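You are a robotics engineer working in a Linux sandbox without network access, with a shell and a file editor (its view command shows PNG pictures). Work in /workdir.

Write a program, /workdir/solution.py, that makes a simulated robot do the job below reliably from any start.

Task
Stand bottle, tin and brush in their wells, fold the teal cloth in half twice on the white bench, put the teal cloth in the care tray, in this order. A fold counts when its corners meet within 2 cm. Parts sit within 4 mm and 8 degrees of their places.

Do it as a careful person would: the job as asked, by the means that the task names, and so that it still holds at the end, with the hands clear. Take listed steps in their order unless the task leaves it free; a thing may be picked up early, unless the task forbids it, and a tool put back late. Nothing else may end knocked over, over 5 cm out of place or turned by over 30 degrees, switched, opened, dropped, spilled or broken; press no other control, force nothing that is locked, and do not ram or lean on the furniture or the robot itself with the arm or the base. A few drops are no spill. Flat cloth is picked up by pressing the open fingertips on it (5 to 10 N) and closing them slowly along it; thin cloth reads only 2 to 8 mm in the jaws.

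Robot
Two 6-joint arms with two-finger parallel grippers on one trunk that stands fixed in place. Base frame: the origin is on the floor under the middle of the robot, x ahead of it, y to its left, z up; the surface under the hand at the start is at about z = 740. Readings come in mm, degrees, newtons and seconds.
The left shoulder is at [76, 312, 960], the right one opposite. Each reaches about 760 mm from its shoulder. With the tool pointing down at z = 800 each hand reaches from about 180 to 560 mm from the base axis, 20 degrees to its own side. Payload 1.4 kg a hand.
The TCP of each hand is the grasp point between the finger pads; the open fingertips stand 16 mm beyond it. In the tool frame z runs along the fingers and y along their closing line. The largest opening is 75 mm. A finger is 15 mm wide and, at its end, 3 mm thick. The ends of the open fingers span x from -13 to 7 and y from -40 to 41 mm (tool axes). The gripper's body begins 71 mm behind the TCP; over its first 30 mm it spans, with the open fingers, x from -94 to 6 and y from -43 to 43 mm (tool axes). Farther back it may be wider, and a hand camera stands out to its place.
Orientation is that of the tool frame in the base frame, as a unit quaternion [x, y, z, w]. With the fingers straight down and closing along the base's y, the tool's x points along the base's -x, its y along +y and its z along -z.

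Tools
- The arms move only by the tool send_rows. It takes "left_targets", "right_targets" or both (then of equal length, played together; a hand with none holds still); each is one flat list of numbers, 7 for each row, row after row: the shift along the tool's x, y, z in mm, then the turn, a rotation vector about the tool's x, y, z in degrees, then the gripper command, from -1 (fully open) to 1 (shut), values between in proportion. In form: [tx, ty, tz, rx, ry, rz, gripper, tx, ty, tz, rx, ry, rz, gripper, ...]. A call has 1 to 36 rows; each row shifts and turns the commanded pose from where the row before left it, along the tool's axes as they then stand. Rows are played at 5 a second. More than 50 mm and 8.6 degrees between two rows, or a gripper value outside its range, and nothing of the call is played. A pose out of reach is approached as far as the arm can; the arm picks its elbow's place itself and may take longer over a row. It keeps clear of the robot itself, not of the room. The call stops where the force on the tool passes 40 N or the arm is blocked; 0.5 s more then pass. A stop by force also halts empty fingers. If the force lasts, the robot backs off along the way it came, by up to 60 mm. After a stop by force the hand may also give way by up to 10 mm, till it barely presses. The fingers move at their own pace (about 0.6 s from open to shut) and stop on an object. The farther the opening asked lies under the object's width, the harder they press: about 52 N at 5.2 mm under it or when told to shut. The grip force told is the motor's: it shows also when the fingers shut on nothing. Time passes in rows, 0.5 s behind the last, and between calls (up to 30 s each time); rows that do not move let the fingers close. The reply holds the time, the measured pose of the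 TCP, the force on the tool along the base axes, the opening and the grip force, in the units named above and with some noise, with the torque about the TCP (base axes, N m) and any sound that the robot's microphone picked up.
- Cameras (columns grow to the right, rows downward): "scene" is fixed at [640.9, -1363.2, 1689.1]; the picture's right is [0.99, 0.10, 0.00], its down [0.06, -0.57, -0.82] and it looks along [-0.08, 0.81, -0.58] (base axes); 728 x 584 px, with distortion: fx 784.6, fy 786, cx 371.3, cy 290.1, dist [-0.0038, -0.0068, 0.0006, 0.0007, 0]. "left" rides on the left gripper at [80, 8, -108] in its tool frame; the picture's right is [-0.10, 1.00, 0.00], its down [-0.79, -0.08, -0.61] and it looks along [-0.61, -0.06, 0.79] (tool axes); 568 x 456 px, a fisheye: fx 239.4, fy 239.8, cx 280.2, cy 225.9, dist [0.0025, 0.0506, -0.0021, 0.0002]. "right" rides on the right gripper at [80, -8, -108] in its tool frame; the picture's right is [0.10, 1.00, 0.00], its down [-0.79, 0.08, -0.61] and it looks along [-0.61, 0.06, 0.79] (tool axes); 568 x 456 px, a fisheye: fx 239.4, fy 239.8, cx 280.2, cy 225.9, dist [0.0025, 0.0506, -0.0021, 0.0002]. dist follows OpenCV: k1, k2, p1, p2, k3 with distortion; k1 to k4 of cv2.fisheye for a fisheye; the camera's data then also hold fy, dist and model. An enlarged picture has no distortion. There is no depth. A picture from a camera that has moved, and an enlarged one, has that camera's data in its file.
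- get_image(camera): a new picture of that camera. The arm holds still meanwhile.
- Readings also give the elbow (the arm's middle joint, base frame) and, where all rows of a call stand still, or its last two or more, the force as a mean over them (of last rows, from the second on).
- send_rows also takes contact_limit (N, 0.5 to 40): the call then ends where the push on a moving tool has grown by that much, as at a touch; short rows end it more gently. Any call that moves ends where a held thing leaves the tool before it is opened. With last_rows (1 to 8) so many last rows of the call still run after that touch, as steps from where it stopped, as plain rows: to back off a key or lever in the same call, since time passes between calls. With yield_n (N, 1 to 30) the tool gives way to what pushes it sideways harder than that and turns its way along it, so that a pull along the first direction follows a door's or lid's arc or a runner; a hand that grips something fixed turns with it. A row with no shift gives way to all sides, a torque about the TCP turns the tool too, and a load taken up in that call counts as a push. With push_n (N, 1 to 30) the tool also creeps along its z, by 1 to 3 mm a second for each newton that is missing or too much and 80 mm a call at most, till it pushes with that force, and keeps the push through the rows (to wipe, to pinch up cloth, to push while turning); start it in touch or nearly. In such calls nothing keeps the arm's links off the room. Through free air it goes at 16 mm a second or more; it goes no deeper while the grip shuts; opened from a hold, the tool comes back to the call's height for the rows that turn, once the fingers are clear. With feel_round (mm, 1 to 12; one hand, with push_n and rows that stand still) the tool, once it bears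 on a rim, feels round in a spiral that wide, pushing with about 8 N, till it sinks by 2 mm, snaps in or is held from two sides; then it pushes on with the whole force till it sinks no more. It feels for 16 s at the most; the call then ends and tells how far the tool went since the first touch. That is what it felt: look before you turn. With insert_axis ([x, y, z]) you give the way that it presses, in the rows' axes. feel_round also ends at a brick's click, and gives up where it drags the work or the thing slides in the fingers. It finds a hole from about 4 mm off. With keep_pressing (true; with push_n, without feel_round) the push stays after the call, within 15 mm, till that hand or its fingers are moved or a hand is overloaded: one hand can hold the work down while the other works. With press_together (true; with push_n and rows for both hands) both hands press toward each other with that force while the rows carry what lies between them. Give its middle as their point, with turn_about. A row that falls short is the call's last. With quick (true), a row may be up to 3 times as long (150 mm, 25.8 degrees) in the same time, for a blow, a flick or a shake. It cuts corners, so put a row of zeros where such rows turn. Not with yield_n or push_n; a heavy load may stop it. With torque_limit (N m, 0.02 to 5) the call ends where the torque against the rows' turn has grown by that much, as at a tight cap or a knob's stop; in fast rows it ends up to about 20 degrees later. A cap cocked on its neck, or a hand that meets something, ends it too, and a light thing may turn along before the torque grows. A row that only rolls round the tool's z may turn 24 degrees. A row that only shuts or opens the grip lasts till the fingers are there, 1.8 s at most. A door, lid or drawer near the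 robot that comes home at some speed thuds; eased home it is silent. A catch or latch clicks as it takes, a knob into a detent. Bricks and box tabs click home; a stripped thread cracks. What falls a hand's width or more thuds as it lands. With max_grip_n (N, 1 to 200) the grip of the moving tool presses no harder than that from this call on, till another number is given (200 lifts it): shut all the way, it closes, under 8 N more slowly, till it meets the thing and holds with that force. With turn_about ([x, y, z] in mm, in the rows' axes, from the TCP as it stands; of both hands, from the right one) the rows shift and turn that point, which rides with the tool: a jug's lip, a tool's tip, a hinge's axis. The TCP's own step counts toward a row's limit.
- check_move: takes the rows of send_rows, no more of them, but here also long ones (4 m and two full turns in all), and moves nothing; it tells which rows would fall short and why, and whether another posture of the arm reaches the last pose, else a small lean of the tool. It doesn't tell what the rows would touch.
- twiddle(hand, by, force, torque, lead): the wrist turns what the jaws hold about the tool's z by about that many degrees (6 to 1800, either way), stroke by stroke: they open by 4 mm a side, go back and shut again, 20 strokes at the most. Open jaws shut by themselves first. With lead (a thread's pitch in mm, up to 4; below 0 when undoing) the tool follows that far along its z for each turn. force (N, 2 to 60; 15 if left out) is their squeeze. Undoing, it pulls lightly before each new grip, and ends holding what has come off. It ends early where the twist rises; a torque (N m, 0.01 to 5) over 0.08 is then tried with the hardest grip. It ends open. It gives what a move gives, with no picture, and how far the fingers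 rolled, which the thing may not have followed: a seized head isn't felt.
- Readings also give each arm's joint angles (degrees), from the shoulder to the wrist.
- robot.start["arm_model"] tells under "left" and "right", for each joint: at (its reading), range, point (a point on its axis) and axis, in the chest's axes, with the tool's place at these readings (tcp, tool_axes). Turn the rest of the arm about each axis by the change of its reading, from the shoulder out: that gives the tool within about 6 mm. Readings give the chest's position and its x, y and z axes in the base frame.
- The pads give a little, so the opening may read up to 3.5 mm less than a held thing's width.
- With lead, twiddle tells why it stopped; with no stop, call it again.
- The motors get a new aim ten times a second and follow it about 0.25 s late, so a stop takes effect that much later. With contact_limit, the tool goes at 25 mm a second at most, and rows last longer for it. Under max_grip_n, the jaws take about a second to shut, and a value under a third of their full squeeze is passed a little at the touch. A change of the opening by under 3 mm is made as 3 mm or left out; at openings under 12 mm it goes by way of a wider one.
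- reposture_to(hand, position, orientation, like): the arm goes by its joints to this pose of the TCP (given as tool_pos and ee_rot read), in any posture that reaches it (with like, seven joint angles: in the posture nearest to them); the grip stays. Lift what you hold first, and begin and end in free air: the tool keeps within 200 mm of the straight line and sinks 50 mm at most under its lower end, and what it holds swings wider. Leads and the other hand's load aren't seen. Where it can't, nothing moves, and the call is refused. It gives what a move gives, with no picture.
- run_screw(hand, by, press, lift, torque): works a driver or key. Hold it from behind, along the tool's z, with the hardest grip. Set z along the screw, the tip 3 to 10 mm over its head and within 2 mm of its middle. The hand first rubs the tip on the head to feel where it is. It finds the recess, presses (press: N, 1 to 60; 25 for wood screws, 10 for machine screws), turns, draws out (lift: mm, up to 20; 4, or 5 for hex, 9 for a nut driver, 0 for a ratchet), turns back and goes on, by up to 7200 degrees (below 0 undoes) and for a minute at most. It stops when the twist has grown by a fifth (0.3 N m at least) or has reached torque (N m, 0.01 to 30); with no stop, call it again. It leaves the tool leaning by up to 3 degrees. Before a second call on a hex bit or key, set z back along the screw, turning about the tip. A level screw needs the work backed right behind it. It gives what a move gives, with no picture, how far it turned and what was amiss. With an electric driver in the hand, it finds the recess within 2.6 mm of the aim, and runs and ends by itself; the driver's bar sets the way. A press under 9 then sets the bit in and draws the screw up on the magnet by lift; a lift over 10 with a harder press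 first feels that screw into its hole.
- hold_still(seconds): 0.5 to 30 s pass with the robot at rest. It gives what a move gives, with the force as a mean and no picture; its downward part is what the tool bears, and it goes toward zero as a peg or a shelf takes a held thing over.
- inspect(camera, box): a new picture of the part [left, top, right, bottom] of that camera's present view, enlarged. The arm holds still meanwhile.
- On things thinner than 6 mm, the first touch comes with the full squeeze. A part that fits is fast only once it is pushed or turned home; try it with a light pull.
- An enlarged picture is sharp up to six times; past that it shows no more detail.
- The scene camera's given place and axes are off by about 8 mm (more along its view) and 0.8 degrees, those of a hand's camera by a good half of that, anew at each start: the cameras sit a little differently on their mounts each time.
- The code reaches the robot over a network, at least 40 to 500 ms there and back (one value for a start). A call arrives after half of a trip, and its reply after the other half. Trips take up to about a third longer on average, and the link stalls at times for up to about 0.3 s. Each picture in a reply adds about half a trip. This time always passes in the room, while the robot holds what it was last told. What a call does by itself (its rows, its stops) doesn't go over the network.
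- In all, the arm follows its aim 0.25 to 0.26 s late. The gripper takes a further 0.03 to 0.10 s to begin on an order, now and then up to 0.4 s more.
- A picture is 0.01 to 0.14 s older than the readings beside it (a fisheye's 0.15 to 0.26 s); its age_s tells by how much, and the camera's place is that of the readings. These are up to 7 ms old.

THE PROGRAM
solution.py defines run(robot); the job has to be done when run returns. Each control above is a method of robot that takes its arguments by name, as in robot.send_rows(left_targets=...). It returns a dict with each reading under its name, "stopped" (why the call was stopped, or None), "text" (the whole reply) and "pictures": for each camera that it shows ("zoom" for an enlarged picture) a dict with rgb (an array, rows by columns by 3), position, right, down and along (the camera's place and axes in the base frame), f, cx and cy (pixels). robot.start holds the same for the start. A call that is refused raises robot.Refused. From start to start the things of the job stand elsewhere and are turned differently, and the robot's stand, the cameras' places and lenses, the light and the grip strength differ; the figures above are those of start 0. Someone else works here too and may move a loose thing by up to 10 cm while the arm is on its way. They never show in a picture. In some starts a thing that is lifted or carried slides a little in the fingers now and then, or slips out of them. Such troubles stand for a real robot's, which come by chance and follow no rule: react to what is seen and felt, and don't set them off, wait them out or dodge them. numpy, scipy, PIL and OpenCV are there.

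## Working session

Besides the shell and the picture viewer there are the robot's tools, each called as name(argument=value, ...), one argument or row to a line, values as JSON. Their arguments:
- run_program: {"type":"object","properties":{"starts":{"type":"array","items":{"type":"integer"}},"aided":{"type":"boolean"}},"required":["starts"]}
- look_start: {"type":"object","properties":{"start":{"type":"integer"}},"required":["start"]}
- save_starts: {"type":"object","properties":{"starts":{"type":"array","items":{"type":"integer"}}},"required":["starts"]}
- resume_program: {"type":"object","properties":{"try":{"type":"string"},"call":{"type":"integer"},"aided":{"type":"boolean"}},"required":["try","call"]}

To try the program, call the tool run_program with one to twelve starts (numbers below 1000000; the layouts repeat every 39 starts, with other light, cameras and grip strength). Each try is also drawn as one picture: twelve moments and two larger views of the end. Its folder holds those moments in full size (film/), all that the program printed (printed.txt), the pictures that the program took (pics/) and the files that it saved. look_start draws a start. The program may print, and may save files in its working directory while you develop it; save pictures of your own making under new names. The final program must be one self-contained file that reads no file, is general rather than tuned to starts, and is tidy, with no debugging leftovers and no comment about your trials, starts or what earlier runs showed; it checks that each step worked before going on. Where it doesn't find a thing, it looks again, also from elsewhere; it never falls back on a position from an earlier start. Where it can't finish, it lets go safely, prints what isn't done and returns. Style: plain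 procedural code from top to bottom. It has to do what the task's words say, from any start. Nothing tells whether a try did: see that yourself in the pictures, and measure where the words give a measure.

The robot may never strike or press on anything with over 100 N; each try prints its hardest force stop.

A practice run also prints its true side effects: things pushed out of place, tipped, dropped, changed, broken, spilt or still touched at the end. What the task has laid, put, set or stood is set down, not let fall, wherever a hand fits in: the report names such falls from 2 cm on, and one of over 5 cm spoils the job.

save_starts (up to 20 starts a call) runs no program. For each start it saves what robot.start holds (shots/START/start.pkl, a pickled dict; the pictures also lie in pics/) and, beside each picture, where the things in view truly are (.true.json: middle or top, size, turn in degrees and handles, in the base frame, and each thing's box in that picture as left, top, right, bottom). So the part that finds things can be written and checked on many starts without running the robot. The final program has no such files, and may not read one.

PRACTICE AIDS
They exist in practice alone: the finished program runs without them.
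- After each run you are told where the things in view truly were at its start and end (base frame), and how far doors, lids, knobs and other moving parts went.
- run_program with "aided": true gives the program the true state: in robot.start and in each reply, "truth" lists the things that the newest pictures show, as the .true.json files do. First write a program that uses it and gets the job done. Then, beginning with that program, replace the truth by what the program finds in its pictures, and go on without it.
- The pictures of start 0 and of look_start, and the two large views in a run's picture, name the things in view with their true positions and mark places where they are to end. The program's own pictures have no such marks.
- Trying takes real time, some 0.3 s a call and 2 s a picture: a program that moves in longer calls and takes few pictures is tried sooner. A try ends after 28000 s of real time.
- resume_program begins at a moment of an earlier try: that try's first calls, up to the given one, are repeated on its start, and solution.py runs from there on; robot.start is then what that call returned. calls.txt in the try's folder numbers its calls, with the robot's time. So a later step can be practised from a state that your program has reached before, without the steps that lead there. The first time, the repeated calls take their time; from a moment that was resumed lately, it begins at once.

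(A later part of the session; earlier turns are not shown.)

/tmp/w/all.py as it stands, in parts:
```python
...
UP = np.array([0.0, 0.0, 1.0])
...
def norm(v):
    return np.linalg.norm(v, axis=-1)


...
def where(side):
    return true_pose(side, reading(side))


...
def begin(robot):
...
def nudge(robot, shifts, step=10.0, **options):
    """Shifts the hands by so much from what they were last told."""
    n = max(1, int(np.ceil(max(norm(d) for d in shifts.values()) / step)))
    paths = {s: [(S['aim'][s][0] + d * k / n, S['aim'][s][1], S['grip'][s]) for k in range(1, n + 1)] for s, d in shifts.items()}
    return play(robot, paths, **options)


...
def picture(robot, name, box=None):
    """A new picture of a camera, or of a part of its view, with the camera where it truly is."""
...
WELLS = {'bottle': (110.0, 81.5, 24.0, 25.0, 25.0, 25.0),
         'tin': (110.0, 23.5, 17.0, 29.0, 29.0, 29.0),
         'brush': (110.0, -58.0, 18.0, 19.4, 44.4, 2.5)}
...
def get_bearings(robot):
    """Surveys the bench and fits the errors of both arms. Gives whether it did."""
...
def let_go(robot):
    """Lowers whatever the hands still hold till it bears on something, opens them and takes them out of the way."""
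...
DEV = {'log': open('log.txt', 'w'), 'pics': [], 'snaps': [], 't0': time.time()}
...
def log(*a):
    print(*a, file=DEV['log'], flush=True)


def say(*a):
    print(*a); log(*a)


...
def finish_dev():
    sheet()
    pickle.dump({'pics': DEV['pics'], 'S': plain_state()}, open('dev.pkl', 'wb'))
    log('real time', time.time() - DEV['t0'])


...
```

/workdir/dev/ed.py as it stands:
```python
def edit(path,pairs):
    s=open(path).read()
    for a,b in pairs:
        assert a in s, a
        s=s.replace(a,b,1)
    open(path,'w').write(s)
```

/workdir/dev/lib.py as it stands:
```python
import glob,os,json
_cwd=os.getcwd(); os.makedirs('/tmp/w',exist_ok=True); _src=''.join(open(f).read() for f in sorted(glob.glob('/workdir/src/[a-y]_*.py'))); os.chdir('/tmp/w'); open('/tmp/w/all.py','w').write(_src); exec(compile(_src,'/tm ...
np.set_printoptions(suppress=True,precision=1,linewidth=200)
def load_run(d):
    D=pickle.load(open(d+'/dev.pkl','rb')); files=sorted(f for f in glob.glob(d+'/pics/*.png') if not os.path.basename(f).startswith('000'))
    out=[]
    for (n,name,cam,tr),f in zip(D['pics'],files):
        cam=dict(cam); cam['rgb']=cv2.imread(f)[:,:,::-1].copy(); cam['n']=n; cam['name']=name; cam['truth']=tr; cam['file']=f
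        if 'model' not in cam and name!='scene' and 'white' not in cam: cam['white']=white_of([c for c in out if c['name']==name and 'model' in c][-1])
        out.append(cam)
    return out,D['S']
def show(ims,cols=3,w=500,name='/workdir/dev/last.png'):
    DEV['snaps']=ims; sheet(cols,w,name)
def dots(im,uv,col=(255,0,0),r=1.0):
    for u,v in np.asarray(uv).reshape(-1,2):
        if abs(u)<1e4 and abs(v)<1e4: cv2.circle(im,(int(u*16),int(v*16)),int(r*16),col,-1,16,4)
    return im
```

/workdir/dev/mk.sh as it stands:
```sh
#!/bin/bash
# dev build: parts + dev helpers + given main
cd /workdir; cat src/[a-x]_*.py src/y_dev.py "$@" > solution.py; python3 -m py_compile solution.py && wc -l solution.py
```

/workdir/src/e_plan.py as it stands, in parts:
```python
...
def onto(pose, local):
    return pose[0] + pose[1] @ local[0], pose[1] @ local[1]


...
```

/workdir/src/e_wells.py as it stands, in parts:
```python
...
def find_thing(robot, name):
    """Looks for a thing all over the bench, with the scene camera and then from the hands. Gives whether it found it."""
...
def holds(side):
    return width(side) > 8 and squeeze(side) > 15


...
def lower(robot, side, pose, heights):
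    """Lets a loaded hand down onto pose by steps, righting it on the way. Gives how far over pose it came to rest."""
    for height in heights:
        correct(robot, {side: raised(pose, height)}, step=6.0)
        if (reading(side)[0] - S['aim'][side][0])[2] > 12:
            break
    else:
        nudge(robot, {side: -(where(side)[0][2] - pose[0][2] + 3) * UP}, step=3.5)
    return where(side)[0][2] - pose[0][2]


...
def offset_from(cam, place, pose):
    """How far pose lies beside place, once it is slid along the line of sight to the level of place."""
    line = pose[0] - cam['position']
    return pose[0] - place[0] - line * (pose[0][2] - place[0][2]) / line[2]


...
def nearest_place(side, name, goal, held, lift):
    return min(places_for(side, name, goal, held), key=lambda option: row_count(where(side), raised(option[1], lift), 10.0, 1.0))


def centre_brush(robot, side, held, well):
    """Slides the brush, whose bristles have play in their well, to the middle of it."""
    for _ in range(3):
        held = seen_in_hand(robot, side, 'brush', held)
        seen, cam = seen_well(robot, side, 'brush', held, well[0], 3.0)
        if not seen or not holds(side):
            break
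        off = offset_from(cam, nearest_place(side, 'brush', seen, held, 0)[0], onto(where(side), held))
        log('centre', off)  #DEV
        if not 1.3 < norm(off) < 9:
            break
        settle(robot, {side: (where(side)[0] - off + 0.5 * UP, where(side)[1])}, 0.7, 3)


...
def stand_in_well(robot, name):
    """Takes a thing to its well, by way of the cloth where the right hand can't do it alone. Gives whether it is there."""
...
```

```bash
cd /workdir && cat src/b_move.py src/g_run.py && cat src/e_things.py
```

```text
# ---------------------------------------------------------------- moving

def note(reply):
    if 'left_tool_pos' in reply:
        S['last'] = reply
    return reply


def reading(side):
    r = S['last']
    return np.array(r[side + '_tool_pos'], float), Rot.from_quat(r[side + '_ee_rot']).as_matrix()


def where(side):
    return true_pose(side, reading(side))


def width(side):
    return S['last'][side + '_gripper_width']


def force(side):
    return np.array(S['last'][side + '_contact_force'], float)


def grip_for(opening):
    return float(np.clip(1 - opening / 37.5, -1, 1))


def begin(robot):
    S.clear()
    note(robot.start)
    S['errors'] = {s: np.zeros(16) for s in SIDES}
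    S['sightings'] = {s: [] for s in SIDES}
    S['tips'] = {s: [] for s in SIDES}
    S['things'], S['seated'], S['missed'] = {}, [], []
    S['aim'] = {s: reading(s) for s in SIDES}
    S['grip'] = {s: grip_for(width(s)) if S['last'][s + '_grasp_force'] < 3 else 1.0 for s in SIDES}


def play(robot, paths, **options):
    """Plays rows (reading's place, axes, grip) on one hand or both. Gives why they ended early, or None."""
    n = max(len(rows) for rows in paths.values())
    paths = {s: rows + rows[-1:] * (n - len(rows)) for s, rows in paths.items()}
    for first in range(0, n, 36):
        targets = {}
        for s, rows in paths.items():
            p, R = S['aim'][s]
            flat = []
            for p1, R1, g in rows[first:first + 36]:
                flat += [*(R.T @ (p1 - p)), *vec_of(R.T @ R1), g]
                p, R = p1, R1
            targets[s + '_targets'] = [round(float(x), 4) for x in flat]
            S['aim'][s], S['grip'][s] = (p, R), g
        why = note(robot.send_rows(**targets, **options))['stopped']
        log_play(paths, options)  #DEV
        if not why and 'push_n' not in options and any(norm(reading(s)[0] - S['aim'][s][0]) > 30 for s in paths):
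            why = 'fell short'
        if why or 'push_n' in options:
            take_up(paths)
        if why:
            return why
    return None


def take_up(sides, share=1.0):
    """Draws what the hands are believed to be told toward what they read."""
    for s in sides:
        (p, R), (p1, R1) = S['aim'][s], reading(s)
        S['aim'][s] = p + share * (p1 - p), R @ rotv(share * vec_of(R.T @ R1))


def row_count(a, b, step, turn):
    return max(norm(b[0] - a[0]) / step, norm(vec_of(a[1].T @ b[1])) / turn)


def swing(side, a, b):
    """The most that a joint of shoulder or elbow turns between two poses."""
    return np.abs(joints_for(side, *b)[0] - joints_for(side, *a)[0])[:3].max()


def straight(a, b, n):
    v = vec_of(a[1].T @ b[1])
    return [(a[0] + (b[0] - a[0]) * k / n, a[1] @ rotv(v * k / n)) for k in range(1, n + 1)]


def by_joints(side, a, b, step, turn):
    qa, qb = joints_for(side, *a)[0], joints_for(side, *b)[0]
    fine = [pose_for(side, qa + (qb - qa) * k / 30) for k in range(31)]
    n = max(1, int(np.ceil(30 * max(row_count(u, v, step, turn) for u, v in zip(fine, fine[1:])))))
    return [pose_for(side, qa + (qb - qa) * k / n) for k in range(1, n + 1)]


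def move(robot, goals, step=25.0, turn=7.0, opening=None, **options):
    """Takes the hands on straight lines through their poses, in step with each other, and evenly to an opening if one is given."""
    goals = {s: [reading_for(s, pose) for pose in (g if isinstance(g, list) else [g])] for s, g in goals.items()}
    here = {s: S['aim'][s] for s in goals}
    paths = {s: [] for s in goals}
    for k in range(max(len(g) for g in goals.values())):
        there = {s: g[min(k, len(g) - 1)] for s, g in goals.items()}
        n = max(1, int(np.ceil(max(max(row_count(here[s], there[s], step, turn), swing(s, here[s], there[s]) / 6) for s in goals))))
        for s in goals:
            paths[s] += [(*pose, S['grip'][s]) for pose in straight(here[s], there[s], n)]
        here = there
    if opening is not None:
        paths = {s: [(p, R, g + (grip_for(opening) - g) * k / len(rows)) for k, (p, R, g) in enumerate(rows, 1)] for s, rows in paths.items()}
    return play(robot, paths, **options)


def travel(robot, goals, step=40.0, turn=8.0):
    """Takes the hands through free air by their joints, never much below the lower end of a leg."""
    paths = {}
    for s, g in goals.items():
        here, paths[s] = S['aim'][s], []
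        for pose in g if isinstance(g, list) else [g]:
            there = reading_for(s, pose)
            floor = min(here[0][2], there[0][2])
            for p, R in by_joints(s, here, there, 0.9 * step, turn)[:-1]:
                for z in np.arange(floor, p[2], -5.0):
                    if joints_for(s, at(p, z), R)[1] > 0:
                        p = at(p, z)
                        break
                paths[s].append((p, R))
            paths[s].append(there)
            here = there
        rows, here = [], S['aim'][s]
        for pose in paths[s]:
            rows += straight(here, pose, max(1, int(np.ceil(row_count(here, pose, 49.0, 8.5)))))
            here = pose
        paths[s] = [(*pose, S['grip'][s]) for pose in rows]
    why = play(robot, paths)
    take_up(goals, 0.3)
    return why


def nudge(robot, shifts, step=10.0, **options):
    """Shifts the hands by so much from what they were last told."""
    n = max(1, int(np.ceil(max(norm(d) for d in shifts.values()) / step)))
    paths = {s: [(S['aim'][s][0] + d * k / n, S['aim'][s][1], S['grip'][s]) for k in range(1, n + 1)] for s, d in shifts.items()}
    return play(robot, paths, **options)


def correct(robot, goals, gain=1.0, step=10.0):
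    """Tells the hands to go as far as they truly are from their poses."""
    paths = {}
    for s, pose in goals.items():
        (p, R), (p1, R1), here = reading_for(s, pose), reading(s), S['aim'][s]
        there = here[0] + gain * (p - p1), rotv(gain * vec_of(R @ R1.T)) @ here[1]
        paths[s] = [(*x, S['grip'][s]) for x in straight(here, there, 1 + int(row_count(here, there, step, 4.0)))]
    return play(robot, paths)


def settle(robot, goals, within=0.8, tries=4):
    """Corrects the hands till they have truly got to their poses."""
    for _ in range(tries):
        off = {s: pose for s, pose in goals.items() if row_count(where(s), pose, within, within) > 1}
        if not off or correct(robot, off, 0.85):
            break


def set_grip(robot, sides, opening, rows=1, **options):
    g = grip_for(opening)
    paths = {s: [(*S['aim'][s], S['grip'][s] + (g - S['grip'][s]) * k / rows) for k in range(1, rows + 1)] for s in sides}
    return play(robot, paths, **options)


def wait(robot, sides, rows=1, **options):
    return play(robot, {s: [(*S['aim'][s], S['grip'][s])] * rows for s in sides}, **options)


# ---------------------------------------------------------------- the job

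STEPS = ['stand the bottle in its well', 'stand the tin in its well', 'stand the brush in its well',
         'fold the cloth in half', 'fold it in half again', 'put it in the tray']


def do_job(robot):
    """Does the steps in their order as far as they work, and strikes those that did from the list."""
    if not get_bearings(robot):
        return
    for name in WELLS:
        find_thing(robot, name)
    for name in WELLS:
        if not stand_in_well(robot, name):
            return
        log('DONE', name, S['last']['t'])  #DEV
        del S['to do'][0]
    log_cloth('surveyed')  #DEV
    del S['to do'][:fold_and_stow(robot)]


def let_go(robot):
    """Lowers whatever the hands still hold till it bears on something, opens them and takes them out of the way."""
    for side in SIDES:
        if squeeze(side) > 15 and width(side) > 0.5:
            take_up([side])
            nudge(robot, {side: min(BENCH + 8 - fingertips(side)[2], -1.0) * UP}, contact_limit=15)
            set_grip(robot, [side], 75, 2)
            move(robot, {side: leaned(side, backed(where(side), 70), 0.0, 12)}, step=12)
    park(robot, SIDES)


def run(robot):
    begin(robot)
    S['to do'] = list(STEPS)
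    try:
        do_job(robot)
    except robot.Refused as refusal:
        print('A call was refused:', refusal)
    let_go(robot)
    print('Not done: ' + '; '.join(S['to do']) if S['to do'] else 'The job is done.')


# ---------------------------------------------------------------- bottle, tin, brush and their wells in pictures

def lathe(profile):
    return np.array([r * along(a) + z * UP for r, z in profile for a in range(0, 360, 6)])


def brush_back(hx=40.0, hy=15.4, bottom=16.3, top=36.0, r=5.3):
    ball = [np.cos(np.radians(e)) * along(a) + np.sin(np.radians(e)) * UP for a in range(0, 360, 15) for e in range(-90, 91, 15)]
    middles = [[sx * (hx - r), sy * (hy - r), z] for sx in (-1, 1) for sy in (-1, 1) for z in (bottom + r, top - r)]
    return (np.array(middles)[:, None] + r * np.array(ball)).reshape(-1, 3)


def share(c, i, j):
    return (c[..., i] - c[..., j]) / (c[..., i] + c[..., j] + 0.06)


def lid_shade(c):
    return np.sqrt(np.maximum(share(c, 0, 1), 0.0) + 0.03)


def wood_shade(c):
    return np.maximum(share(c, 0, 2), 0.0)


def cap_shade(c):
    return 0.5 * share(c, 1, 0) - 0.6 * np.sqrt(c[..., 2])


def body_shade(c):
    return np.sqrt(c[..., 0])


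# The parts of each thing that stand out: their points, what rises toward their inside, and up to which height their outline shows.
PARTS = {'bottle': [(lathe([(11.8, 96.1), (11.8, 112.7), (10.5, 114.0)]), cap_shade, 200),
                    (lathe([(19.3, 0.0), (20.3, 1.0), (20.3, 72.0)]), body_shade, 71)],
         'tin': [(lathe([(22.0, 32.0)]), lid_shade, 200), (lathe([(23.2, 0.7), (23.2, 20.0)]), body_shade, 19)],
         'brush': [(brush_back(), wood_shade, 200)]}
TIN_FROM_BELOW = [(lathe([(23.2, 0.7), (24.0, 21.0), (24.0, 31.0)]), body_shade, 200)]


def is_green(c):
    return (share(c, 1, 0) > 0.1) & (share(c, 1, 2) > 0.0)


def is_pale(c):
    return (np.abs(share(c, 0, 1)) < 0.09) & (np.abs(share(c, 1, 2)) < 0.09) & (c[..., 1] > 0.4)


def is_red(c):
    return (share(c, 0, 1) > 0.1) & (share(c, 0, 1) > 1.6 * share(c, 1, 2))


def is_wood(c):
    return (share(c, 1, 2) > 0.09) & (share(c, 0, 1) > 0.05) & (share(c, 0, 1) < 1.6 * share(c, 1, 2))


def is_plain(c):
    return share(c, 0, 2) < 0.1


def hoops(rings, hx=0.0, hy=0.0):
    """Points and normals on rings (radius, height, slope of the normal) round a level rectangle."""
    points, normals = [], []
    for r, z, slope in rings:
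        ring, inward = rounded_box(hx + r, hy + r, r, max(r / 2.5, hx / 4))
        points.append(ring + z * UP)
        normals.append(np.sin(np.radians(slope)) * UP - np.cos(np.radians(slope)) * inward)
    return np.concatenate(points), np.concatenate(normals)


# The patches of colour on and round each thing: points, normals, colour, and the share of them that has it.
PATCHES = {'bottle': [(*hoops([(7, 114, 90), (11.8, 100, 0), (11.8, 109, 0)]), is_green, 1.0),
                      (*hoops([(19, 79, 25), (16.5, 85, 35)]), is_pale, 1.0),
                      (*hoops([(20.3, 65, 0)]), is_green, 0.4), (*hoops([(20, 6, 0), (20, 20, 0)]), is_pale, 0.9)],
           'tin': [(*hoops([(11, 32, 90), (19, 32, 90)]), is_red, 1.0), (*hoops([(32, 32, 90)]), is_plain, 0.8)],
           'brush': [(*hoops([(2, 36, 90), (9, 36, 90), (15, 22, 0), (15, 30, 0)], 25), is_wood, 1.0),
                     (*hoops([(42, 30, 90)], 25), is_plain, 0.8)]}


def rests(name, toppled):
    """The ways in which a thing may rest: its foot from the point under its middle, and its axes."""
    if not toppled:
        return [standing(np.zeros(3), yaw) for yaw in (range(0, 180, 10) if name == 'brush' else [0])]
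    turns = [rotv([0, 0, yaw]) @ rotv([90, 0, 0]) for yaw in range(0, 360, 10)]
    return [(THICKNESS[name] / 2 * UP - R[:, 2] * BLOCKS[name][-1][4] / 2, R) for R in turns]


def spot_thing(cam, name, places, toppled=False):
    """The pose at one of these places that best explains the colours of a picture, and how well (0 to 1)."""
    masks = [test(colours(cam)).astype(np.float32) for _, _, test, _ in PATCHES[name]]
    hidden = hand_mask(cam) if 'hand' in cam else np.zeros(masks[0].shape, np.uint8)
    best = None, 0.0
    for foot, R in rests(name, toppled):
        uv = project(cam, places + foot + R @ PATCHES[name][0][0].mean(0))
        keep = in_view(cam, uv)
        keep[keep] = masks[0][uv[keep, 1].astype(int), uv[keep, 0].astype(int)] > 0
        feet = places[keep][:30000] + foot
        score = np.ones(len(feet))
        for (points, normals, _, enough), mask in zip(PATCHES[name], masks):
            if len(feet):
                world = feet[:, None] + points @ R.T
                uv = project(cam, world)
                faced = np.sum(unit(cam['position'] - world) * (normals @ R.T), 2) > 0.25
                shown = faced & in_view(cam, uv) & (sample(hidden, uv) == 0)
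                part = ((sample(mask, uv) * shown).sum(1) + 0.5 * enough) / (0.6 * shown.sum(1) + 0.4 * faced.sum(1) + 0.5)
                score *= faced.any(1) * (0.97 * np.minimum(part / enough, 1.0) + 0.03 * part)
                feet, score = feet[score > 0.25], score[score > 0.25]
        if len(feet) and score.max() > best[1]:
            peak = (score > score.max() - 0.02) & (norm(feet - feet[np.argmax(score)]) < 10)
            best = (feet[peak].mean(0), R), score.max()
    return best


def silhouette(cam, pose, points, count=90):
    """Points on the outline of a convex part, in its own frame, with their pixels and inward normals."""
    uv = project(cam, points @ pose[1].T + pose[0])
    hull = cv2.convexHull(uv.astype(np.float32), returnPoints=False)[:, 0]
    hull = np.r_[hull, hull[0]]
    run = np.r_[0, np.cumsum(norm(np.diff(uv[hull], axis=0)))]
    marks = np.linspace(0, run[-1], count, endpoint=False)
    local = np.stack([np.interp(marks, run, points[hull, i]) for i in range(3)], -1)
    uv = project(cam, local @ pose[1].T + pose[0])
    t = unit(np.roll(uv, -1, 0) - np.roll(uv, 1, 0))
    n = np.stack([-t[:, 1], t[:, 0]], -1)
    return local, uv, n * np.sign(np.sum((uv.mean(0) - uv) * n))


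def shifted(pose, x, axes, pivot):
    """The pose shifted by x[:3] and turned about pivot by x[3:], both along axes."""
    turn = rotv(axes @ x[3:])
    return pivot + turn @ (pose[0] - pivot) + axes @ x[:3], turn @ pose[1]


def fit_edges(cam, pose, edges, spread, axes, pivot, reaches):
    """Fits a pose to what edges finds. Gives it and the share of the edges in view that agree."""
    scale = cam['f'] / norm(pivot - cam['position'])
    x, agree = np.zeros(6), 0.0

    def misfit(x):
        p, R = shifted(pose, x, axes, pivot)
        return np.r_[np.sum((project(cam, local @ R.T + p) - hits) * n, 1) / blur, 2 * x / spread]
    for reach in reaches:
        local, hits, n, sought = edges(shifted(pose, x, axes, pivot), max(reach * scale, 1.5))
        if len(local) < 15:
            return pose, 0.0
        blur = max(0.5, reach * scale / 4)
        fit = least_squares(misfit, x, loss=robust(len(local)), x_scale=spread, max_nfev=20)
        x, agree = fit.x, np.sum(np.abs(fit.fun[:-6]) < 2) / sought
    return shifted(pose, x, axes, pivot), agree


def robust(count):
    """A loss that forgives outliers among the first residuals, but not among the rest."""
    def loss(z):
        out = np.array([np.log1p(z), 1 / (1 + z), -1 / (1 + z) ** 2])
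        out[:, count:] = z[count:], np.ones(len(z) - count), np.zeros(len(z) - count)
        return out
    return loss


def fit_thing(cam, name, pose, spread, axes=np.eye(3), pivot=None, reaches=(5, 3, 1.5, 0.8), sunk=-1.0):
    """Fits a thing's pose to its outline, of which what lies under sunk is hidden. Gives it and the share that agrees."""
    parts = TIN_FROM_BELOW if name == 'tin' and (cam['position'] - pose[0]) @ pose[1][:, 2] < 38 else PARTS[name]
    shades = [shade(colours(cam)) for _, shade, _ in parts]

    def edges(pose, reach):
        found, sought = [], 0
        for (points, shade, top), image in zip(parts, shades):
            local, uv, n = silhouette(cam, pose, points)
            hits, rise = steepest(cam, image, uv, n, reach, either=shade is body_shade)
            shown = (local[:, 2] < top) & (local[:, 2] > sunk) & in_view(cam, uv) & ~behind_hand(cam, uv)
            ok = shown & (rise > 0.014)
            found.append((local[ok], hits[ok], n[ok]))
            sought += shown.sum()
        return (*(np.concatenate(column) for column in zip(*found)), max(sought, 45))
    pivot = pose[0] + 0.5 * BLOCKS[name][-1][4] * pose[1][:, 2] if pivot is None else pivot
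    return fit_edges(cam, pose, edges, np.asarray(spread, float), axes, pivot, reaches)


def well_of(name):
    """The pose of a thing that stands in its well."""
    return standing(in_tray(S['tray'], [*WELLS[name][:2], 4.0]), S['tray'][2] + 90)


def covers(cam, name, pose):
    """The part of a picture that a thing at pose covers."""
    mask = np.zeros(cam['rgb'].shape[:2], np.uint8)
    uv = project(cam, (thing_points(name) * [1.06, 1.06, 1.02] - 0.5 * UP) @ pose[1].T + pose[0])
    return cv2.fillConvexPoly(mask, cv2.convexHull(np.round(uv).astype(np.int32)), 1)


def rim_of(name):
    """Points on both edges of a well's rim, in the tray's frame, and the directions in which the rim lies from them."""
    x, y, z, hx, hy, r = WELLS[name]
    rim, inward = rounded_box(hx, hy, r, 2.5)
    return np.r_[rim, rim + (1.7 if name == 'brush' else 2.55) * inward] + [x, y, z], np.r_[inward, -inward]


def tray_ridges():
    """The same for all the light ridges of the tray."""
    wall, inward = rounded_box(TRAY_HALF[0] - 5, TRAY_HALF[1] - 5, 7.0, 2.5)
    divider = np.array([[77.5, y, 24.0] for y in np.arange(-104, 105, 2.5)])
    parts = [rim_of(name) for name in WELLS] + [(wall + 23.5 * UP, -inward), (divider, np.tile([-1.0, 0, 0], (len(divider), 1)))]
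    return [np.concatenate(column) for column in zip(*parts)]


def fit_well(cam, name, hidden, guess, span):
    """The pose of a well within span of guess, from the light ridge of its rim, and the share of the rim that agrees."""
    light = np.log(cv2.GaussianBlur(colours(cam).mean(2), (0, 0), 0.8) + 0.03)
    hidden, well = hidden | hand_mask(cam), well_of(name)

    def shows(uv):
        return in_view(cam, uv) & (sample(hidden, uv) == 0)
    points, toward = tray_ridges()
    near = (norm(points[:, :2] - WELLS[name][:2]) < 62) & shows(project(cam, in_tray(S['tray'], points)))
    if near.sum() < 30:
        return well, 0.0
    shifts = np.concatenate([level_grid(guess - well[0] + z * UP, (span, span), 0.6).reshape(-1, 1, 3) for z in (-2.0, 0.0, 2.0)])
    on, off = (project(cam, in_tray(S['tray'], points[near] + d * toward[near]) + shifts) for d in (0.9, -0.9))
    shown = shows(on) & shows(off)
    rises = np.tanh(3 * (sample(light, on) - sample(light, off))) * shown
    score, shifts = rises.sum(1) / (shown.sum(1) + 0.2 * near.sum()), shifts[:, 0]
    points, toward = rim_of(name)
    local, toward = (in_tray(S['tray'], points) - well[0]) @ well[1], toward @ rotv([0, 0, 90])

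    def edges(pose, reach):
        points = local @ pose[1].T + pose[0]
        hits, n, rise = edge_search(cam, light, points, np.cross(toward, UP) @ pose[1].T, toward @ pose[1].T, reach)
        shown = shows(project(cam, points))
        ok = shown & (rise > 0.008)
        return local[ok], hits[ok], n[ok], max(shown.sum(), 50)
    fits, sight_line = [], unit(well[0] - cam['position'])
    for _ in range(5 if span > 5 else 2):
        shift = shifts[np.argmax(score)]
        fits.append(fit_edges(cam, (well[0] + shift, well[1]), edges, np.array([4, 4, 3, 0.7, 0.7, 2.0]), np.eye(3),
                              well[0] + local.mean(0)[2] * UP, (1.5, 1.0, 0.6)))
        score[norm(np.cross(shifts - shift, sight_line)) < 2.2] = -np.inf
    return max(fits, key=lambda f: f[1])
```

```bash
cd /workdir && cat dev/a67.py; echo ------; cat dev/a68.py; echo ------; cat dev/a69.py; python3 dev/a69.py 072 081 2>&1 | head -60
```

```text
exec(open('/workdir/dev/lib.py').read())
import sys
out={n:[] for n in WELLS}
for d in sorted(sum([glob.glob(f'/workdir/runs/{r}_start*') for r in sys.argv[1:]],[])):
    D=pickle.load(open(d+'/dev.pkl','rb')); last={}
    for n,name,cam,tr in D['pics']: last.update(tr)
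    for n in D['S']['seated']:
        t=last[NAMES[n]]; o=np.array(t['centre'])-last['care tray']['centre']-[*WELLS[n][:2],0]
        out[n].append((*o,t['tilt'],wrap(t['yaw']-90,180),int(d.split('start')[1])))
for n,o in out.items():
    o=np.array(o); r=norm(o[:,:2]); print(n,len(o),'mean',o[:,:4].mean(0),'sd',o[:,:4].std(0),'tilt max',o[:,3].max(),'yaw',np.abs(o[:,4]).max())
    print('   worst',[(int(o[k,5]),o[k,:2].tolist()) for k in np.argsort(-r)[:7]])
------
exec(open('/workdir/dev/lib.py').read())
import sys,re
vecs=lambda s:[np.array(a.replace(',',' ').split(),float) for a in re.findall(r'\[([-\d. ,]+)\]',s)]
R=[]
for d in sorted(sum([glob.glob(f'/workdir/runs/{r}_start*') for r in sys.argv[1:]],[])):
    D=pickle.load(open(d+'/dev.pkl','rb')); last={}
    for n,name,cam,tr in D['pics']: last.update(tr)
    if 'brush' not in D['S']['seated']: continue
    t=last[NAMES['brush']]; o=np.array(t['centre'])-last['care tray']['centre']-[*WELLS['brush'][:2],0]
    L=open(d+'/log.txt').read().split('\n')
    c=[vecs(l)[0] for l in L if l.startswith('centre')]; s=[l for l in L if l.startswith('seated?')][-1]; sh=[l for l in L if l.startswith('short')][-1]
    w=[p for p in D['pics'] if p[2].get('tag',[0])[0]=='well'][-1][2]; v=unit(w['tag'][2][0]-w['position'])
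    R.append([int(d.split('start')[1]),*o[:2],len(c),*(c[0][:2] if c else [np.nan]*2),*(c[-1][:2] if c else [np.nan]*2),*vecs(s)[0][:2],float(sh.split()[1]),*v])
R=np.array(R); R=R[np.argsort(R[:,2])]
print('start  true | n first | last | seated | short view')
for r in R: print('%5d %3.0f %3.0f | %d %4.1f %4.1f | %4.1f %4.1f | %4.1f %4.1f | %4.1f  %5.2f %5.2f %5.2f'%tuple(r))
------
exec(open('/workdir/dev/lib.py').read())
import sys,re
R=[]
for d in sorted(sum([glob.glob(f'/workdir/runs/{r}_start*') for r in sys.argv[1:]],[])):
    D=pickle.load(open(d+'/dev.pkl','rb')); last={}; P=D['pics']
    for n,name,cam,tr in P: last.update(tr)
    if 'brush' not in D['S']['seated']: continue
    tw=np.array(last['care tray']['centre'])+[*WELLS['brush'][:2],10]
    t=last[NAMES['brush']]; o=np.array(t['centre'])-tw
    W=[i for i,p in enumerate(P) if p[2].get('tag',[0,0])[:2]==('well','brush')]
    a=[i for i in W if P[i][3].get(NAMES['brush'],{'centre':[0,0,0]})['centre'][2]>780][-1]
    h=[p for p in P[:a] if p[2].get('tag',[0])[0]=='held'][-1]
    ew=P[a][2]['tag'][2][0]+18*UP-tw; ei=middle_of('brush',h[2]['tag'][2])-h[3][NAMES['brush']]['centre']
    b=[i for i in W if i>a][0]; tb=P[b][3][NAMES['brush']]; v=unit(P[b][2]['tag'][2][0]-P[b][2]['position'])
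    L=open(d+'/log.txt').read().split('\n'); ag=[float(re.findall(r'\[([\d.]+)\]',l)[0]) for l in L if 'FIT well brush' in l]
    R.append([int(d.split('start')[1]),*(ew-ei),*(np.array(tb['centre'])-tw),tb['tilt'],*o[:2],v[1],ag[1],*[float(x) for x in re.findall(r'\[([-\d. ]+)\]',[l for l in L if l.startswith('short')][-1])[0].split()],*(h[2]['tag'][2][1][:2,2]*57),h[3][NAMES['brush']]['tilt']])
R=np.array(R); R=R[np.argsort(R[:,10])]
print('start  aimerr | before release tilt | final | view agree')
for r in R: print('%5d %4.1f %4.1f %4.1f | %2.0f %2.0f %2.0f  %2.0f | %2.0f %2.0f | %5.2f %.2f | %4.1f %4.1f %4.1f | %3.0f %3.0f %2.0f'%tuple(r))
start  aimerr | before release tilt | final | view agree
 1041 -0.3 -1.3  0.5 |  2 -2  0   0 | -1 -1 | -0.58 0.82 |  2.9 -0.9 -0.1 |  -0  -0  1
   76 -0.4 -1.0  0.0 |  1 -3  0   0 |  0 -1 | -0.57 0.78 |  0.0 -1.0 -2.0 |   0  -1  1
   40 -0.8 -1.4  0.4 | -1 -2  0   1 | -1 -2 | -0.54 0.62 | -0.3 -0.4  0.4 |   0  -0  1
   39 -0.2  0.1 -1.5 | -1 -1  4   8 |  1 -3 |  0.34 0.36 |  0.3 -0.2  2.3 |  -6  -2  6
 1097 -0.1  0.1 -6.8 | -1 -1  5  12 |  1 -3 |  0.37 0.40 |  2.8 -0.2  7.7 |  -8  -2  9
 1003 -0.4  0.3 -1.9 |  1 -2  2   3 |  1 -3 |  0.39 0.44 |  2.4 -0.4  2.7 |   1  -3  1
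 1089  0.3 -0.1  0.3 |  0 -1  5   6 |  1 -1 |  0.40 0.37 |  0.9 -1.4  1.0 |  -5   1  5
   45  0.4  0.3 -0.4 |  0 -2  0   0 |  0 -2 |  0.41 0.54 | -0.3 -1.3 -0.5 |  -0  -1  1
   44 -0.2  0.4  0.8 | -1  0  3   9 |  2 -1 |  0.45 0.58 |  3.1  1.5 -1.7 |  -8   3  9
 1044 -0.1  0.1 -2.4 |  1 -2  2   4 |  1 -3 |  0.46 0.32 |  1.5  0.4  4.3 |   0  -5  1
 1086 -1.2  1.0 -1.0 |  1  1  4   7 |  3  1 |  0.48 0.46 |  2.5  0.1  2.5 |  -5   1  6
   59 -0.2 -0.1 -1.3 | -1 -2  3   6 | -1 -4 |  0.48 0.50 | -0.1 -1.2  3.8 |  -4  -3  5
 1055  0.6  0.1 -2.7 |  1 -2  2   4 |  1 -3 |  0.49 0.38 |  1.4 -0.3  4.9 |   0  -4  0
   67 -0.0  0.2  0.3 |  2 -1  2   2 |  2 -1 |  0.50 0.48 |  1.7 -2.0  0.8 |   0   1  1
   41  0.3 -0.0 -2.6 |  3 -1  2   3 |  3 -1 |  0.52 0.38 |  2.6  0.3  4.2 |   0  -3  1
   46 -0.6  0.7  0.1 | -1 -2  2  10 |  3 -2 |  0.61 0.40 |  1.9 -0.7 -1.1 |  -9   0  9
 1033 -0.6  0.7 -0.0 |  0  0  0   1 |  0  0 |  0.65 0.54 |  0.6 -0.6  0.2 |   0   1  0
 1088 -0.6  0.7  1.1 |  0  1  1   2 |  0  1 |  0.66 0.86 | -0.3 -0.2 -0.6 |   0   1  1
 1009 -0.2  0.8  0.8 |  0  0  1   1 |  0  0 |  0.66 0.78 | -0.3 -0.5  0.0 |   0   1  0
   82 -0.3  0.7  0.1 | -2  2  1   1 |  0 -1 |  0.66 0.82 | -1.4 -0.7  0.1 |  -0   1  0
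   42  0.3  0.2  1.1 | -1 -1  1   2 | -2 -3 |  0.67 0.72 | -0.1 -1.2 -1.5 |  -2   1  2
 1116 -0.0  1.2  0.9 | -2 -1  2   6 | -1 -1 |  0.79 0.58 | -1.3 -0.2 -1.9 |  -6  -0  6
```

```bash
cd /workdir && python3 - <<'EOF'
import sys
sys.path.insert(0,'dev'); from ed import edit
edit('src/e_wells.py',[
("""        nudge(robot, {side: -(where(side)[0][2] - pose[0][2] + 3) * UP}, step=3.5)
""","""        nudge(robot, {side: -(where(side)[0][2] - pose[0][2] + 3) * UP}, step=3.5, contact_limit=25)
"""),
("""        if not seen or not holds(side):
            break
        off = offset_from(cam, nearest_place(side, 'brush', seen, held, 0)[0], onto(where(side), held))
        log('centre', off)  #DEV
        if not 1.3 < norm(off) < 9:
            break
""","""        off = offset_from(cam, nearest_place(side, 'brush', seen or well, held, 0)[0], onto(where(side), held))
        log('centre', off, seen is not None)  #DEV
        if not holds(side) or not 1.3 < norm(off) < 9:
            break
"""),
])
EOF
cat > dev/m40.py <<'EOF'


def run(robot):
    try:
        begin(robot)
        get_bearings(robot)
        for name in WELLS:
            find_thing(robot, name)
        for name in WELLS:
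            if not stand_in_well(robot, name):
                say('FAILED', name)
                break
        let_go(robot)
        picture(robot, 'scene')
    finally:
        finish_dev()
EOF
dev/mk.sh dev/m40.py; grep -n "contact_limit" src/*.py; sed -n 1,60p src/e_plan.py
```

```text
2421 solution.py
src/e_wells.py:190:        nudge(robot, {side: -(where(side)[0][2] - pose[0][2] + 3) * UP}, step=3.5, contact_limit=25)
src/g_run.py:29:            nudge(robot, {side: min(BENCH + 8 - fingertips(side)[2], -1.0) * UP}, contact_limit=15)


# ---------------------------------------------------------------- planning round the things on the bench

# Each thing as upright blocks with round corners: half length, half width, corner radius, bottom and top.
BLOCKS = {'bottle': [(20, 20, 20, 0, 92), (12, 12, 12, 92, 114)], 'tin': [(24, 24, 24, 0, 32)], 'brush': [(40, 15.5, 4, 0, 36)]}
THICKNESS = {'bottle': 40.0, 'tin': 48.0, 'brush': 31.0}
TIP_HEIGHTS = {'bottle': (50.0, 62.0), 'tin': (19.5,), 'brush': (20.0,)}
BACK_OFF = {'bottle': 72.0, 'tin': 45.0, 'brush': 45.0}
CLEAR = {'bottle': 31.0, 'tin': 21.0, 'brush': 21.0}
SAFE = BENCH + 175.0
WRIST_MOTOR = np.array([[ahead, across, down] for ahead in (42, 67, 92) for across in (-29, 0, 29) for down in (29, 0)], float)


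def outside(points, pose, block):
    """How far points lie outside a block that stands at pose."""
    hx, hy, r, bottom, top = block
    p = (points - pose[0]) @ pose[1]
    q = np.abs(p[..., :2]) - [hx - r, hy - r]
    d = np.stack([norm(np.maximum(q, 0)) + np.minimum(q.max(-1), 0) - r, np.maximum(bottom - p[..., 2], p[..., 2] - top)], -1)
    return norm(np.maximum(d, 0)) + np.minimum(d.max(-1), 0)


def hand_points(side, opening):
    """Points on the fingers and in the camera's view of them, and points on the rest of the hand, in the tool frame."""
    key = (side, round(opening))
    if key not in S.setdefault('clouds', {}):
        fingers = [np.linspace(f[a], f[b], 5) for f in finger_points(opening)
                   for a, b in ((0, 4), (1, 5), (2, 6), (3, 7), (4, 8), (5, 9), (6, 10), (7, 11), (9, 11), (5, 11))]
        body = [[x, y, z] for x in np.linspace(-94, 7, 7) for y in np.linspace(-44, 44, 7) for z in (-62, -82, -101)]
        motor = [[-44 + 32 * np.cos(a), 32 * np.sin(a), z] for a in np.arange(0, 6.2, 0.785) for z in (-120, -145, -170, -195)]
        camera = [[x, 8 * SIGN[side] + y, z] for x in (20, 45, 62, 80, 98) for y in (-20, 0, 20) for z in (-128, -110, -92 if x > 50 else -105)]
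        view = [np.linspace([80, 0, -108], [10, y, 10], 7) for y in (-12, 12)]
        S['clouds'][key] = np.concatenate(fingers + view), np.array(body + motor + camera)
    return S['clouds'][key]


def thing_points(name):
    return np.concatenate([rounded_box(hx, hy, r, 10.0)[0] + z * UP for hx, hy, r, bottom, top in BLOCKS[name]
                           for z in np.linspace(bottom, top, 2 + int((top - bottom) / 20))])


def points_at(name, pose):
    return thing_points(name) @ pose[1].T + pose[0]


def tray_gap(points, height=24.0):
    return outside(points, standing(at(S['tray'], BENCH), S['tray'][2]), (*TRAY_HALF, 12, 0, height)).min()


def free_space(points, spare=(), tray=True):
    """How far points keep off the things and the tray."""
    gaps = [outside(points, pose, block).min() for name, pose in S['things'].items() if name not in spare for block in BLOCKS[name]]
    return min(gaps + [tray_gap(points) if tray else 99.0])


def wrist_points(side, pose):
    """Points on the motor that stands out ahead of the hand's pivot."""
    wrist, pivot = links(side, joints_for(side, *pose)[0])[2:]
    down, across = unit(pivot - wrist), along(heading(pivot - arm_base(side)) + 90)
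```

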